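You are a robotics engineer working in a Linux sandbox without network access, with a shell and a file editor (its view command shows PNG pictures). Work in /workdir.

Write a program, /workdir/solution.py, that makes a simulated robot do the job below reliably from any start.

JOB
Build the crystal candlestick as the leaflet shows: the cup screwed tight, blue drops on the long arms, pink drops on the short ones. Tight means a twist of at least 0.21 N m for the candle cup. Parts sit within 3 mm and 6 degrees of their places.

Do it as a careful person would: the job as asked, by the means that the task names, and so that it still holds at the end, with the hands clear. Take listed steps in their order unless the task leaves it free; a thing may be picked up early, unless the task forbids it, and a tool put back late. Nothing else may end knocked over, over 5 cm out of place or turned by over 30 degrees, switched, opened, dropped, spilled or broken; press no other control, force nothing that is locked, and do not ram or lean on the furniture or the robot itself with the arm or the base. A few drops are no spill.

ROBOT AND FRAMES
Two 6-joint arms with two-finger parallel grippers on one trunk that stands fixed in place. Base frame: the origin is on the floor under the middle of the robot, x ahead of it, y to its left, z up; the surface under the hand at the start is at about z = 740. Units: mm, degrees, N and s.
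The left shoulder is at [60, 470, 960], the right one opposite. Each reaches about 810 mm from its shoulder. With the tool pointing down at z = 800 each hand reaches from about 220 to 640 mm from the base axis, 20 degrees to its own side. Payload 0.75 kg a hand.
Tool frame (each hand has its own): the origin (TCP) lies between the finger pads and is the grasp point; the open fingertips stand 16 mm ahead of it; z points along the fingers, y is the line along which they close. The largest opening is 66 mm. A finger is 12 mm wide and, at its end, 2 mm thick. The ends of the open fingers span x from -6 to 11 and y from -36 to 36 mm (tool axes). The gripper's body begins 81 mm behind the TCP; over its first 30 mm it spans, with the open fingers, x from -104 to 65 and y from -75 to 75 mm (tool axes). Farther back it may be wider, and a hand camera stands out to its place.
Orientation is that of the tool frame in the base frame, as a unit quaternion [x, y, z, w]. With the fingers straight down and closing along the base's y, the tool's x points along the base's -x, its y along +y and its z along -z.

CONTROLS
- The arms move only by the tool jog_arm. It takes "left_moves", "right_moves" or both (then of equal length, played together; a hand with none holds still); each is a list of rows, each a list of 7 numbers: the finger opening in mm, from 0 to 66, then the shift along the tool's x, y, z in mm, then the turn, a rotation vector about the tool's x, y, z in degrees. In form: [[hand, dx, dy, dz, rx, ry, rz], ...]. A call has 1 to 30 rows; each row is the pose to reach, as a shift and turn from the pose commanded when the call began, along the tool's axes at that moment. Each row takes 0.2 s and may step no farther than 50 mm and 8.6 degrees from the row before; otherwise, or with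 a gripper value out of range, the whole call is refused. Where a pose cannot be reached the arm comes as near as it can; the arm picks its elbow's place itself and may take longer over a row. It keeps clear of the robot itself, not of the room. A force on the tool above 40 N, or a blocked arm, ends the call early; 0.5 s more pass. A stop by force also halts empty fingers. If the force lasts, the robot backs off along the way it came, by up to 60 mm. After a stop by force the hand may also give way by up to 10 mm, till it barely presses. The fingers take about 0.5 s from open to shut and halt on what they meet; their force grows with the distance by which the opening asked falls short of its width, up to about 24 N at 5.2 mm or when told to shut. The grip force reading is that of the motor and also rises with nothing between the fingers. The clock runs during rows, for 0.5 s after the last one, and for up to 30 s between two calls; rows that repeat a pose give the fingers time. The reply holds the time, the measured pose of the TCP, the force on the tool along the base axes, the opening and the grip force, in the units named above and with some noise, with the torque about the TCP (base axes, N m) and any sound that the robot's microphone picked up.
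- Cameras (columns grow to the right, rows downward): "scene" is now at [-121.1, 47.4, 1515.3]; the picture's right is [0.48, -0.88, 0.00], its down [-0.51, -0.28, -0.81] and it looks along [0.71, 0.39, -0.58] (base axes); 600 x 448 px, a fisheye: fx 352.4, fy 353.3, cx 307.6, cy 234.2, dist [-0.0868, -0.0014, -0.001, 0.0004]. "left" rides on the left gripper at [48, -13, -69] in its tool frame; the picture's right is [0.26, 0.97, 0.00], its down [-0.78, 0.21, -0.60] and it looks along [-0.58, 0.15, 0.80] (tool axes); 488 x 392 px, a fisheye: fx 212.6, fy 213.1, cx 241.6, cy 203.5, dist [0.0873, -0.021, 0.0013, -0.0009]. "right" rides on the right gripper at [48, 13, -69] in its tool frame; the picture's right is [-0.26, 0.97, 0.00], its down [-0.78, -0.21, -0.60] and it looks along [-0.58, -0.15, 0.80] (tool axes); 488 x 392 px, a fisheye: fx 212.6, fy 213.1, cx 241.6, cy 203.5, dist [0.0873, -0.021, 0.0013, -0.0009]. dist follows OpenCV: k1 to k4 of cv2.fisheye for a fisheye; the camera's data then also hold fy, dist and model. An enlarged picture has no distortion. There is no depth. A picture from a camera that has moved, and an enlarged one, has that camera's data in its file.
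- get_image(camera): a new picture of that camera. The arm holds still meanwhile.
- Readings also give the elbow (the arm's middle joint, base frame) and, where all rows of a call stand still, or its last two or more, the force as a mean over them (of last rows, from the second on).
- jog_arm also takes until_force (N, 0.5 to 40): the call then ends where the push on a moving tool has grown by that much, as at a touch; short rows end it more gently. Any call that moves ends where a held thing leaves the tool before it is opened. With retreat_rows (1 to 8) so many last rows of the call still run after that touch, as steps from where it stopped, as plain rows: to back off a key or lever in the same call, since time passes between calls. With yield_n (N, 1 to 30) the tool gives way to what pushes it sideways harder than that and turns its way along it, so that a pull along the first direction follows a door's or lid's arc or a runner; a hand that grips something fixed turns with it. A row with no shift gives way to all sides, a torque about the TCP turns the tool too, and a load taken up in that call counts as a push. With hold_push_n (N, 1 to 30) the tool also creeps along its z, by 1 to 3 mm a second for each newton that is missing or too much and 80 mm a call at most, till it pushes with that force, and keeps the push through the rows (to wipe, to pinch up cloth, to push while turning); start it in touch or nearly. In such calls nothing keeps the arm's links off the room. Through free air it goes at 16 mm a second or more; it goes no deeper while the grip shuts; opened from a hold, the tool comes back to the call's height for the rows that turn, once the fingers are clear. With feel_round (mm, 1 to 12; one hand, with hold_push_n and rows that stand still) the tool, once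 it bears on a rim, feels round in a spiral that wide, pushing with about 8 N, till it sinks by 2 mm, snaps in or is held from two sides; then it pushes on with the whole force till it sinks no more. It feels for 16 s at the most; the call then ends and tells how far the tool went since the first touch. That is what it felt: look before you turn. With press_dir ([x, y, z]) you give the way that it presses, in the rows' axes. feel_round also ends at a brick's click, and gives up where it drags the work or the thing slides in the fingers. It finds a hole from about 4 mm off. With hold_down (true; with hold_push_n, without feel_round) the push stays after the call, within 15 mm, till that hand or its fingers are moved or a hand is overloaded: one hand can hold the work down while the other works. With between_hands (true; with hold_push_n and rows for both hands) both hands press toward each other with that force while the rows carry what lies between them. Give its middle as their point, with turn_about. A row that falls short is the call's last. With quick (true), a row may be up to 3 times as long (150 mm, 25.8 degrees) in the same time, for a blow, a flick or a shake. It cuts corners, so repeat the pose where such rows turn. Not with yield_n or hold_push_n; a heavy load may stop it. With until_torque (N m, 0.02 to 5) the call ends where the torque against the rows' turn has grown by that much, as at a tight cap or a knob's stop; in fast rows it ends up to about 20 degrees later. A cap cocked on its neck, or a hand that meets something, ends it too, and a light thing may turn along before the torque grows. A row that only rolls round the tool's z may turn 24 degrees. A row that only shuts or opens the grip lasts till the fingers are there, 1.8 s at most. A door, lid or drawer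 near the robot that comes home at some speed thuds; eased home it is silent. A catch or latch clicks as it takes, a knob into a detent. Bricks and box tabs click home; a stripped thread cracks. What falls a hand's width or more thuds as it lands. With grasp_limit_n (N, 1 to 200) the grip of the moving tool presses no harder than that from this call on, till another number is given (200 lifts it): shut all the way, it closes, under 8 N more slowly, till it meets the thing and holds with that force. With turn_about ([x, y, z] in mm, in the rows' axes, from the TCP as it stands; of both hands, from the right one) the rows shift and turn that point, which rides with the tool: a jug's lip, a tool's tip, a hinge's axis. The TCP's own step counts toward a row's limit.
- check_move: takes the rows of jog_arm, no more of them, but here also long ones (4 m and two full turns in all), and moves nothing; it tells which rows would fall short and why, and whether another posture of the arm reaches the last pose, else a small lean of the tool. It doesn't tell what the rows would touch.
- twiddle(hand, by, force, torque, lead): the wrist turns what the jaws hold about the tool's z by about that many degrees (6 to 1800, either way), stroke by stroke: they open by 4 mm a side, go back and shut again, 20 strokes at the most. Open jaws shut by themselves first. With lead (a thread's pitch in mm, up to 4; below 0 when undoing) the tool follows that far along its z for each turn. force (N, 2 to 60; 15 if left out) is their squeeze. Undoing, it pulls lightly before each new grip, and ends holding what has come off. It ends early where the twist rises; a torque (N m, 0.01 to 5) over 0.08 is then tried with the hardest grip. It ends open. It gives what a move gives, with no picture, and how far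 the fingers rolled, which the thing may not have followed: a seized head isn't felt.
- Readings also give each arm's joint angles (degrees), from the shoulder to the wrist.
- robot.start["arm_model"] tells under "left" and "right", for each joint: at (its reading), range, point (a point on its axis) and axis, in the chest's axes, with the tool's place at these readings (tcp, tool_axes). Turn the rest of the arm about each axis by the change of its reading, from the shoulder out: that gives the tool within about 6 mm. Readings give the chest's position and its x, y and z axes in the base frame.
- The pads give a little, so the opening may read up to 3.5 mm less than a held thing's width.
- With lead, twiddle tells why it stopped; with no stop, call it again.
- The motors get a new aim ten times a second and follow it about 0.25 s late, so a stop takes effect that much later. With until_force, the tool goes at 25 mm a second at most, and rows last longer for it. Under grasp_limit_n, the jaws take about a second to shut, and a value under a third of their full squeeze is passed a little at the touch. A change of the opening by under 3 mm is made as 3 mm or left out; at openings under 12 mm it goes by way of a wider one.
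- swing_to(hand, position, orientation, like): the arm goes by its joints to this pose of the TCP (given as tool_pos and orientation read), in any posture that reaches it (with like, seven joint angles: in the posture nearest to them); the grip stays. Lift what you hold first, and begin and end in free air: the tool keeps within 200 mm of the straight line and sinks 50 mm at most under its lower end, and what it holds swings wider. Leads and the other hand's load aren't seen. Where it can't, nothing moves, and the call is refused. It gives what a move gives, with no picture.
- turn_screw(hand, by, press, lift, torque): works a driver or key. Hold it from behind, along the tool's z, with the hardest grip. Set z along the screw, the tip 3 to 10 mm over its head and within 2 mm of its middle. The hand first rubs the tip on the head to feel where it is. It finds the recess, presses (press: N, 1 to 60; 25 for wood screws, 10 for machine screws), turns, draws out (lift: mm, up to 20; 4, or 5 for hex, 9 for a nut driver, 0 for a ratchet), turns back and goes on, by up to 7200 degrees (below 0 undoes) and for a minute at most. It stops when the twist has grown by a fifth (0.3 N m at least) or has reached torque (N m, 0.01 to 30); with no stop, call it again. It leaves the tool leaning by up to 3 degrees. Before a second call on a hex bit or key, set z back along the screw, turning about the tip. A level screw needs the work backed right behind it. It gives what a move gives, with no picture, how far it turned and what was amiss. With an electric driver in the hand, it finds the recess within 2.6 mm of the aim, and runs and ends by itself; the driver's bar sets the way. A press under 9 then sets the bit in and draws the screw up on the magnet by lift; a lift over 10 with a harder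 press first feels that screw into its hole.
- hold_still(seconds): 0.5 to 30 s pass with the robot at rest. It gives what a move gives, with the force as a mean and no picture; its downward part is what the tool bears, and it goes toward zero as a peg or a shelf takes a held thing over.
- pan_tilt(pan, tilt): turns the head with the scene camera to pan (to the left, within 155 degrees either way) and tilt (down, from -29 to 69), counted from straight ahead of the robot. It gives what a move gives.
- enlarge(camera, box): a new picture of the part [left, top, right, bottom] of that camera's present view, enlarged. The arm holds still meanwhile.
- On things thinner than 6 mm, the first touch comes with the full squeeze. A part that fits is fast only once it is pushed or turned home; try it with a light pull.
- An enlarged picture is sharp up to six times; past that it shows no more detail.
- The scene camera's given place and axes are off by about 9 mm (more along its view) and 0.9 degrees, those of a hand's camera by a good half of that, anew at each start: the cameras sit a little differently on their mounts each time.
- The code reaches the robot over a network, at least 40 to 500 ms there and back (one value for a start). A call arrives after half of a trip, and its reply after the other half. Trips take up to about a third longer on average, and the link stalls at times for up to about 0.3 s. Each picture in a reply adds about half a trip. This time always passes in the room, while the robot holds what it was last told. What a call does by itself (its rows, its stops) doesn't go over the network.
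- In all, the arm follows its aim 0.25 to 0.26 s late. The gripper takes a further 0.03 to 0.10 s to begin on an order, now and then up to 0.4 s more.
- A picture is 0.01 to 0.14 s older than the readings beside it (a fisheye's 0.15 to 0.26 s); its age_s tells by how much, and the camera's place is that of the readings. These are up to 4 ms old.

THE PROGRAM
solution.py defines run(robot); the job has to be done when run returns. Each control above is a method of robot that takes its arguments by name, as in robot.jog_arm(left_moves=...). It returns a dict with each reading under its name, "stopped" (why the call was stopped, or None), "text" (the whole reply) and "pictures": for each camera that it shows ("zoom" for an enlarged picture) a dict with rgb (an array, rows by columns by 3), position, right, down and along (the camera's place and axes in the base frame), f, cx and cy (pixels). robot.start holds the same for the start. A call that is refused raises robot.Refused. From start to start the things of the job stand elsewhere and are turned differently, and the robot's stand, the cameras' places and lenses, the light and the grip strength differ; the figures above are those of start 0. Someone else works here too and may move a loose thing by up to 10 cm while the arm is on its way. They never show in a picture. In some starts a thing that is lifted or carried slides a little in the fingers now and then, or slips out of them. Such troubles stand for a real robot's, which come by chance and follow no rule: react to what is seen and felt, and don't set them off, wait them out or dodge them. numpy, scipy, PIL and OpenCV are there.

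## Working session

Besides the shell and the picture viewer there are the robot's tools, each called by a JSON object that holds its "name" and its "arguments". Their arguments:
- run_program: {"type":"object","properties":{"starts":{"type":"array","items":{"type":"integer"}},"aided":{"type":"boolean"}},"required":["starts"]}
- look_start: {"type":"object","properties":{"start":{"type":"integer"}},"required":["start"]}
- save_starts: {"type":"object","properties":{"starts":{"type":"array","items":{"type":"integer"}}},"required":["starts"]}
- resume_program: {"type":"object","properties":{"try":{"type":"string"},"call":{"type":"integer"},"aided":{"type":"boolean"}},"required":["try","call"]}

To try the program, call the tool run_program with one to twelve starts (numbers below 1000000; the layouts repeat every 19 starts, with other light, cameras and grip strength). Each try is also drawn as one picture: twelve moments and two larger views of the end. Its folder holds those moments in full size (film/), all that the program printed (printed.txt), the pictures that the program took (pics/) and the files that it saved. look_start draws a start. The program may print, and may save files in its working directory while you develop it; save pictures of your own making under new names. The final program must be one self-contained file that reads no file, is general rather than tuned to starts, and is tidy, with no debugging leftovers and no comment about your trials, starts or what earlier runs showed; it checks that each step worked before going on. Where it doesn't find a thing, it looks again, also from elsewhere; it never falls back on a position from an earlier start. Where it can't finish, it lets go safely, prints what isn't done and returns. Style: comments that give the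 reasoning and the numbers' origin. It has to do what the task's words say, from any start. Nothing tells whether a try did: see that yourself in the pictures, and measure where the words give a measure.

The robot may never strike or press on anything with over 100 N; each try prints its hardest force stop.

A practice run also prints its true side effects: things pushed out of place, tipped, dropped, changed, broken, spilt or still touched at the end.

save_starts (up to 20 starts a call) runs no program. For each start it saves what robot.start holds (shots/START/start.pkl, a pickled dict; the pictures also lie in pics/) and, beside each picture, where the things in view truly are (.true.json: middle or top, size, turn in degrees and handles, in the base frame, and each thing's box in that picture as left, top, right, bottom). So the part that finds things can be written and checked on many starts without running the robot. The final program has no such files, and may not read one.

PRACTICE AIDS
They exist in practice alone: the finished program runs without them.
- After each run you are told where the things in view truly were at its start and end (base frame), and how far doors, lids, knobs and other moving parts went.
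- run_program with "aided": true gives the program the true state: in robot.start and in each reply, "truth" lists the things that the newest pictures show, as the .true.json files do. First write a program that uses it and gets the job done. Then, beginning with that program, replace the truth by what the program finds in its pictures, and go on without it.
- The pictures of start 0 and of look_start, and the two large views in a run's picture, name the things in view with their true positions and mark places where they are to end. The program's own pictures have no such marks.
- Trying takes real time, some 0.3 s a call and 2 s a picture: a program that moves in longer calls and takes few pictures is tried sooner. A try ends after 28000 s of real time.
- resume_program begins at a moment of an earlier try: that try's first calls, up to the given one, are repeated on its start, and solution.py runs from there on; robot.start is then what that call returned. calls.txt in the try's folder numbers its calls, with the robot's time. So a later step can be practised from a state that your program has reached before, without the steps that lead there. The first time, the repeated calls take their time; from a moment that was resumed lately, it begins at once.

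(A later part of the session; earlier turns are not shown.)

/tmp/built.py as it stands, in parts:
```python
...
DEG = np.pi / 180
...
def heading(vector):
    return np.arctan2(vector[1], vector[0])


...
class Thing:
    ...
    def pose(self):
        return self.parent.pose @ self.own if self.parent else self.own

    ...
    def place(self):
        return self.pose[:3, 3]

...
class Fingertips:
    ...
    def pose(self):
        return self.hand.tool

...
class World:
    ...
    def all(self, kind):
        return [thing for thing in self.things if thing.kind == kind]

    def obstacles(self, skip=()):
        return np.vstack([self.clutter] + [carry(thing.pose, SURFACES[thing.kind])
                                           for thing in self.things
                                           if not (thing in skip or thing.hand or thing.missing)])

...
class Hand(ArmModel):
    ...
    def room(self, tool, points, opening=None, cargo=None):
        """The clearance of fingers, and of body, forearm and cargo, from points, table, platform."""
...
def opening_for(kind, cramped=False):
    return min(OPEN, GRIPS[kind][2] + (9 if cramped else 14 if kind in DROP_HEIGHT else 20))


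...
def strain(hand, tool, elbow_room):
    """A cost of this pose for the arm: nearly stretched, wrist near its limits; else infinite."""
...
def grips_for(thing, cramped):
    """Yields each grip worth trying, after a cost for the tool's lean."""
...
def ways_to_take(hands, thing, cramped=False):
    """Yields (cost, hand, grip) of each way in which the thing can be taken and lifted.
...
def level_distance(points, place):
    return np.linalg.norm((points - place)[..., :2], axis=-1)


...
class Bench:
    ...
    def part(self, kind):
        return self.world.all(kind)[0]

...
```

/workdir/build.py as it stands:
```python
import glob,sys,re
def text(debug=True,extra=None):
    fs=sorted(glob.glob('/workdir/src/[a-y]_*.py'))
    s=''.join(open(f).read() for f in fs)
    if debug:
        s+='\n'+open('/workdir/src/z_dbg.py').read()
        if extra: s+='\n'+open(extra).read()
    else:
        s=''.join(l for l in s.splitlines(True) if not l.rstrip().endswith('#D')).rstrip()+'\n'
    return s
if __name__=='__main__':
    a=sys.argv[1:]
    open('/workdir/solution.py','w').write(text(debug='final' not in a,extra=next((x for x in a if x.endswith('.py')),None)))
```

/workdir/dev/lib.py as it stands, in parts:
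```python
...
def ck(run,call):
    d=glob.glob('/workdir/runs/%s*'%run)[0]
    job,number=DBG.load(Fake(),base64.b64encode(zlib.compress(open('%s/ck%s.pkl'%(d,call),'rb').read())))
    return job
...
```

```bash
cd /workdir && cat dev/lib.py; cat dev/t10.py; ls runs/033_start46/ck*; grep -n "FELL" runs/033_start46/log.txt runs/033_start42/log.txt | cut -c1-260
```

```text
import sys,pickle,json,time
sys.path.insert(0,'/workdir')
import build
open('/tmp/built.py','w').write(build.text())
exec(compile(build.text(),'/tmp/built.py','exec'))
np.set_printoptions(suppress=True,linewidth=170,precision=2)
def show(ims,cols=4,size=330,f='/tmp/a.png'):
    ims=[cv2.resize(i,(size,int(size*i.shape[0]/i.shape[1])),interpolation=cv2.INTER_AREA) for i in ims]
    h=max(i.shape[0] for i in ims); ims=[np.pad(i,((0,h-i.shape[0]),(0,0),(0,0))) for i in ims]
    while len(ims)%cols: ims.append(ims[0]*0)
    cv2.imwrite(f,np.vstack([np.hstack(ims[i:i+cols]) for i in range(0,len(ims),cols)]))
KIND={'candlestick foot':'foot','round stem bead':'round bead','long stem bead':'long bead','hook crown':'crown','candle':'candle','long prism drop':'blue','short prism drop':'pink','candle cup':'cup','drop holder':'holder'}
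def true_things(n):
    d=json.load(open('/workdir/shots/%d/pics/000_scene.true.json'%n)); d=d if isinstance(d,list) else d['things']
    return [(KIND[t['name']],upright([t['centre'][0],t['centre'][1],t['foot_top_z'][0]],(t['yaw']+(90 if t['name']=='drop holder' else 0))*DEG)) for t in d if t['name'] in KIND]
import zlib,base64,glob
class Fake:
    class Refused(Exception): pass
def ck(run,call):
    d=glob.glob('/workdir/runs/%s*'%run)[0]
    job,number=DBG.load(Fake(),base64.b64encode(zlib.compress(open('%s/ck%s.pkl'%(d,call),'rb').read())))
    return job
def pk(run,name): return pickle.load(open(glob.glob('/workdir/runs/%s*'%run)[0]+'/%s.pkl'%name,'rb'))
import sys; B=sys.argv[1:]
__name__='x'; exec(open('/workdir/dev/t7.py').read())
import io,contextlib; IM=[]
for n in eval(B[0]):
    g=np.random.default_rng(n); J=layout(n%19); kind=list(ON_SIDE)[n%6]; W=J.world
    target='hang %s drop %d'%(kind,g.integers(1,5)) if kind in DROP_HEIGHT else 'put in the candle' if kind=='candle' else 'put on the '+kind
    with contextlib.redirect_stdout(io.StringIO()):
        while J.open_steps()[0][0]!=target: J.attempt(*J.open_steps()[0])
    t=min((t for t in W.all(kind) if not t.built_in),key=lambda t:t.place[0]); a,b=on_table(t.pose)[:3,3],J.part('foot').place; O=W.obstacles([t]); O=O[O[:,2]<TABLE+45]
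    while True:
        p=a+(b-a)*g.uniform()*(g.uniform()<.5)+g.normal(0,35,3)*[1,1,0]; t.put(on_side(kind,p,g.uniform(0,7),g.choice([-1,1])*22.5*DEG),STANDING)
        if p[0]>240 and np.linalg.norm(carry(t.pose,SURFACES[kind])[:,None,:2]-O[None,:,:2],axis=2).min()>5: break
    gap=np.linalg.norm(carry(t.pose,SURFACES[kind])[:,None,:2]-O[None,:,:2],axis=2).min()
    if len(B)>1:
        P=W.obstacles([t]); print(n,kind,'yaw %.0f'%(heading(t.pose[:,2])/DEG)); IM.append(draw(W,n))
        for lean,grip in list(grips_for(t,False))[::3]:
            T=t.pose@grip; print('  %4d'%(np.sign(-grip[2,0])*np.arccos(-grip[2,2])/DEG),*['%s %s %s'%(h.name[0],'inf' if np.isinf(strain(h,T,3)) else 'ok ',np.round(h.room(T,P,opening_for(kind,True)))) for h in J.hands])
        show(IM,3,450); continue
    LOG.clear(); t0=time.time()
    with contextlib.redirect_stdout(io.StringIO()):
        for k in range(5):
            if J.open_steps()[0][0]!=target: break
            if not J.attempt(*J.open_steps()[0]): J.attempt('rec',partial(J.recover,0))
    L=[l[-42:] for i,l in enumerate(LOG) if l not in LOG[:i] or l[0]!='S']
    print(n,target[-11:],'FAIL' if J.open_steps()[0][0]==target else 'ok',p[:2].round(),'stem %.0f gap %.0f'%(level_distance(p,b),gap),'|'.join(L),'%.0fs'%(time.time()-t0),flush=True)
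runs/033_start46/ck0.pkl
runs/033_start46/ck119.pkl
runs/033_start46/ck129.pkl
runs/033_start46/ck151.pkl
runs/033_start46/ck168.pkl
runs/033_start46/ck179.pkl
runs/033_start46/ck199.pkl
runs/033_start46/ck218.pkl
runs/033_start46/ck229.pkl
runs/033_start46/ck252.pkl
runs/033_start46/ck273.pkl
runs/033_start46/ck280.pkl
runs/033_start46/ck338.pkl
runs/033_start46/ck356.pkl
runs/033_start46/ck391.pkl
runs/033_start46/ck397.pkl
runs/033_start46/ck401.pkl
runs/033_start46/ck405.pkl
runs/033_start46/ck409.pkl
runs/033_start46/ck413.pkl
runs/033_start46/ck54.pkl
runs/033_start46/ck70.pkl
runs/033_start46/ck94.pkl
runs/033_start46/log.txt:91:   FELL [([370.0, 306.0, 761.0], 122.0, 180)]
runs/033_start46/log.txt:131:   FELL [([530.0, 35.0, 768.0], 0.0, 0)]
runs/033_start46/log.txt:170:   FELL [([560.0, 247.0, 748.0], 82.0, 0)]
runs/033_start46/log.txt:206:   FELL [([323.0, -148.0, 755.0], 102.0, 0)]
runs/033_start46/log.txt:270:   FELL [([470.0, -28.0, 747.0], 12.0, 90)]
runs/033_start42/log.txt:96:   FELL [([301.0, 153.0, 761.0], -7.0, 0)]
runs/033_start42/log.txt:137:   FELL [([389.0, 117.0, 768.0], 116.0, 0)]
runs/033_start42/log.txt:177:   FELL [([521.0, 110.0, 748.0], -99.0, 0)]
runs/033_start42/log.txt:214:   FELL [([519.0, -7.0, 754.0], 89.0, 70)]
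runs/033_start42/log.txt:341:   FELL []
runs/033_start42/log.txt:538:   FELL [([514.0, -148.0, 747.0], 76.0, 90)]
```

```bash
cd /workdir && cat > /tmp/q.py <<'E'
exec(open('/workdir/dev/lib.py').read())
for run,call,kind in (('033_start46',391,'blue'),('033_start42',611,'pink')):
    import os
    cks=sorted(int(f.split('/ck')[-1][:-4]) for f in glob.glob('/workdir/runs/%s/ck*.pkl'%run))
    call=min(cks,key=lambda c:abs(c-call))
    J=ck(run,call); W=J.world
    for t in W.things:
        if not t.parent: print('  ',t.kind,t.place.round(),round(t.yaw/DEG),t.lies)
    t=[t for t in W.all(kind) if t.lies][0]
    P=W.obstacles([t]); print(run,kind,'yaw %.0f'%(heading(t.pose[:,2])/DEG), 'stem',level_distance(t.place,J.part('foot').place))
    for lean,grip in list(grips_for(t,False))[::2]:
        T=t.pose@grip; print('  %4d'%(np.sign(-grip[2,0])*np.arccos(-grip[2,2])/DEG),*['%s %s %s'%(h.name[0],'inf' if np.isinf(strain(h,T,3)) else 'ok ',np.round(h.room(T,P,opening_for(kind,True)))) for h in J.hands])
    print(len(list(ways_to_take(J.hands,t,True))))
E
python3 /tmp/q.py
```

```text
   foot [319.  69. 740.] -15 False
   candle [614.  79. 740.] 19 False
   blue holder [ 571. -108.  740.] -3 False
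   blue [478. -80. 747.] 11 True
   pink holder [ 372. -265.  740.] -18 False
033_start46 blue yaw 101 stem 218.07239398659635
    40 l ok  [  3. -23.] r inf [  3. -24.]
    45 l ok  [  3. -23.] r inf [  3. -23.]
    50 l ok  [  3. -23.] r inf [  3. -23.]
    54 l ok  [  3. -23.] r inf [  3. -23.]
    59 l ok  [  3. -23.] r inf [  3. -23.]
    65 l ok  [  3. -23.] r inf [  3. -23.]
    70 l ok  [  3. -23.] r inf [  3. -23.]
    75 l inf [  3. -21.] r inf [  3. -21.]
    80 l inf [  3. -21.] r inf [  3. -21.]
    85 l inf [  3. -16.] r inf [  3. -16.]
    90 l inf [ 3. -8.] r inf [ 3. -8.]
    95 l inf [ 3. -2.] r ok  [ 3. -2.]
   100 l inf [3. 2.] r ok  [3. 3.]
   105 l inf [ 3. -5.] r ok  [ 3. -5.]
   110 l inf [  3. -10.] r ok  [  3. -10.]
   115 l inf [  3. -13.] r ok  [  3. -13.]
   119 l inf [  3. -19.] r ok  [  3. -13.]
   125 l inf [  3. -25.] r ok  [  3. -14.]
   130 l inf [  3. -31.] r ok  [  3. -14.]
0
   foot [300.  39. 740.] 130 False
   candle [561. -13. 740.] 3 False
   blue holder [ 526. -110.  740.] 1 False
   pink holder [ 494. -228.  740.] -13 False
   pink [ 483. -140.  746.] -103 True
033_start42 pink yaw -14 stem 255.7126072355158
    40 l inf [ -4. -43.] r inf [ -4. -43.]
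    45 l inf [ -3. -33.] r inf [ -3. -33.]
    50 l inf [ -3. -19.] r inf [ -3. -19.]
    54 l inf [-3. -7.] r inf [-3. -7.]
    59 l inf [-3. -0.] r inf [-3. -0.]
    65 l inf [-3.  8.] r inf [-3.  8.]
    70 l inf [-3. 12.] r inf [-3. 12.]
    75 l inf [-4. 17.] r ok  [-4. 17.]
    80 l inf [-5. 22.] r ok  [-5. 22.]
    85 l inf [-4. 21.] r ok  [-4. 27.]
    90 l inf [-4. 15.] r ok  [-4. 32.]
    95 l inf [-4. 10.] r ok  [-4. 32.]
   100 l inf [-5.  4.] r ok  [-5. 32.]
   105 l inf [-3. -3.] r ok  [-3. 32.]
   110 l inf [-2. -9.] r ok  [-2. 26.]
   115 l inf [ -3. -16.] r ok  [-3. 20.]
   119 l inf [ -4. -22.] r ok  [-4. 14.]
   125 l inf [ -4. -30.] r ok  [-4.  4.]
   130 l inf [ -4. -39.] r ok  [-4.  2.]
0
```

```bash
cd /workdir && cp -r src dev/src_033 && cat sub.py build.py && python3 build.py final && awk 'length>100{print FILENAME": "FNR": "length": "$0}' solution.py; wc solution.py
```

```text
def sub(f,a,b):
    f='/workdir/src/'+f if '/' not in f else f
    s=open(f).read(); assert s.count(a)==1,(f,a,s.count(a)); open(f,'w').write(s.replace(a,b))
def cut(f,a,b,new):
    f='/workdir/src/'+f if '/' not in f else f
    s=open(f).read(); assert s.count(a)==1,(f,a,s.count(a)); i=s.index(a); j=s.index(b,i+1) if b else len(s); open(f,'w').write(s[:i]+new+s[j:])
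import glob,sys,re
def text(debug=True,extra=None):
    fs=sorted(glob.glob('/workdir/src/[a-y]_*.py'))
    s=''.join(open(f).read() for f in fs)
    if debug:
        s+='\n'+open('/workdir/src/z_dbg.py').read()
        if extra: s+='\n'+open(extra).read()
    else:
        s=''.join(l for l in s.splitlines(True) if not l.rstrip().endswith('#D')).rstrip()+'\n'
    return s
if __name__=='__main__':
    a=sys.argv[1:]
    open('/workdir/solution.py','w').write(text(debug='final' not in a,extra=next((x for x in a if x.endswith('.py')),None)))
solution.py: 253: 104: ON_SIDE = {'round bead': 23.0, 'long bead': 16.0, 'cup': 14.5, 'candle': 10.5, 'blue': 6.7, 'pink': 6.7}
solution.py: 422: 104:         return (near * first + far * second) / (near + far), edges[k, ::-1] * [1, -1] / lengths[k, None]
solution.py: 435: 105:                 hidden[near] |= (depth < 1) | (np.isfinite(depth) & (self.colours[near] == piece.colour))
solution.py: 491: 102:         return steps[5:-5], contrast, contrast * (0.4 + 0.6 * own[:, :-10]) * (1 - 0.75 * own[:, 10:])
solution.py: 684: 102:         return nudged(moved @ tool, x[self.local]), carry(moved, points), axes @ moved[:3, :3].T, load
solution.py: 796: 102:                          + np.outer(ray, ray) * (SIZE_DOUBT.get(thing.kind, 0.003) ** 2 + pixel ** 2))
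solution.py: 874: 103:     half = np.ptp(pixels, axis=0).max() / 2 + margin * camera.lens['f'] / np.linalg.norm(ahead.mean(0))
solution.py: 883: 103:     tiles = [enlarge(robot, head, block((210, 760), ys, [TABLE]), 20) for ys in ((0, 500), (-460, 40))]
solution.py: 912: 103:         seen = sample(cv2.blur(image.astype(np.float32), (3, 3)), pixels) * self.picture.inside(pixels)
solution.py: 988: 103:         self.world.clutter = (GRID + (10 + 1.6 * (x - back))[..., None] * Z)[::3, ::4][slope[::3, ::4]]
solution.py: 997: 105: LAG = np.array([[0.12, 0.74, 0.38, 0.12, 0.16, 0.13], [0, -0.115, -0.1, -0.5, -0.4, 0], [0] * 6]).T * DEG
solution.py: 998: 109: LAG_DOUBT = np.array([[0.03, 0.12, 0.08, 0.04, 0.05, 0.04], [0, 0.02, 0.03, 0.2, 0.2, 0], [0.1] * 6]).T * DEG
solution.py: 1054: 106:         if self.held and (self.opening < self.width / 2 or 'left the tool' in str(self.reply['stopped'])):
solution.py: 1064: 104:         elif self.seat and level_distance(self.seat[1].pose[:3] @ self.seat[0][:, 3], thing.place) < 25:
solution.py: 1140: 101:         """Works the tool to this true pose against friction, as near as it gets in so many tries."""
solution.py: 1174: 104:         for part in np.array_split(turns, int(np.ceil(max(abs(angle) / (170 * DEG), len(turns) / 30)))):
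solution.py: 1200: 101:         """The clearance of fingers, and of body, forearm and cargo, from points, table, platform."""
solution.py: 1204: 101:         forearm = np.linalg.norm(points - joints[2] - np.outer(along, joints[3] - joints[2]), axis=1)
solution.py: 1205: 104:         near = carry(inverse(tool), points[np.linalg.norm(points - carry(tool, -60 * Z), axis=1) < 240])
solution.py: 1276: 107:             self.white = table_colour(self.robot.get_image(camera=self.name)['pictures'][self.name]['rgb'])
solution.py: 1345: 101:     back = max(0.0, (tips @ level(under)).max() + 3.1 - ON_SIDE[kind]) / (grip[:3, 2] @ level(under))
solution.py: 1368: 103:     return np.maximum(0, 1 - room / [10, 10, 32, 40, 20, 40]) ** 2 @ [3, 3, 5, 3, 3, 3] + abs(q[5]) / 3
solution.py: 1445: 118:         key = hand, round(grip[2, 0], 3), round(grip[2, 2], 3), round(heading(grip[:, 1]) / DEG) % (360 // len(goals))
solution.py: 1508: 104:     inland = cv2.distanceTransform(np.pad(table, 1).astype(np.uint8), cv2.DIST_L2, 3)[1:-1, 1:-1] * CELL
solution.py: 1512: 106:     cost += 100 * ((left > 535) | (right > 700) | (left < 330)) + level_distance(places, foot.place) / 200
solution.py: 1519: 108:             passing = np.min([distance_to_stretch(ends[0] + share * (ends[1] - ends[0]), foot.place, places)
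solution.py: 1537: 104:     inland = cv2.distanceTransform(np.pad(table, 1).astype(np.uint8), cv2.DIST_L2, 3)[1:-1, 1:-1] * CELL
solution.py: 1542: 101:                     & (distance_to_stretch(places, foot.place, site) > RADIUS['foot'] + radius + 20)]
solution.py: 1729: 103:         hand.width, hand.seat = width_at(thing.kind, grip), thing.parent and (thing.base, thing.parent)
solution.py: 1817: 104:                 if all(level_distance(drop.own[:3, 3], hole[:3, 3]) > 20 for drop in holder.marks()[1]):
solution.py: 1904: 108:     seated, before = (crown.pose @ on_hook(colour, hook, *where, flip) for where in ((-8, -4), BEFORE_HOOK))
solution.py: 1973: 102:             self.aim_at_stem(hand, yaw, top, lowest, 1.6 * (attempt > 1) * level(attempt * 120 * DEG))
solution.py: 2160: 101:         """Measures all drops from two sides; returns those near the limits of 3 mm and 6 degrees."""
solution.py: 2210: 104:         around = carry(inverse(drop.pose) @ crown.pose @ seat, lathe([(20, DROP_HEIGHT[drop.kind])], 4))
solution.py: 2240: 102:                     and (abs(self.off_seat(drop, seat, drop.pivot) - 8.5 * Z) < [4.5, 4.5, 5]).all()):
  2308  13443 112202 solution.py
```

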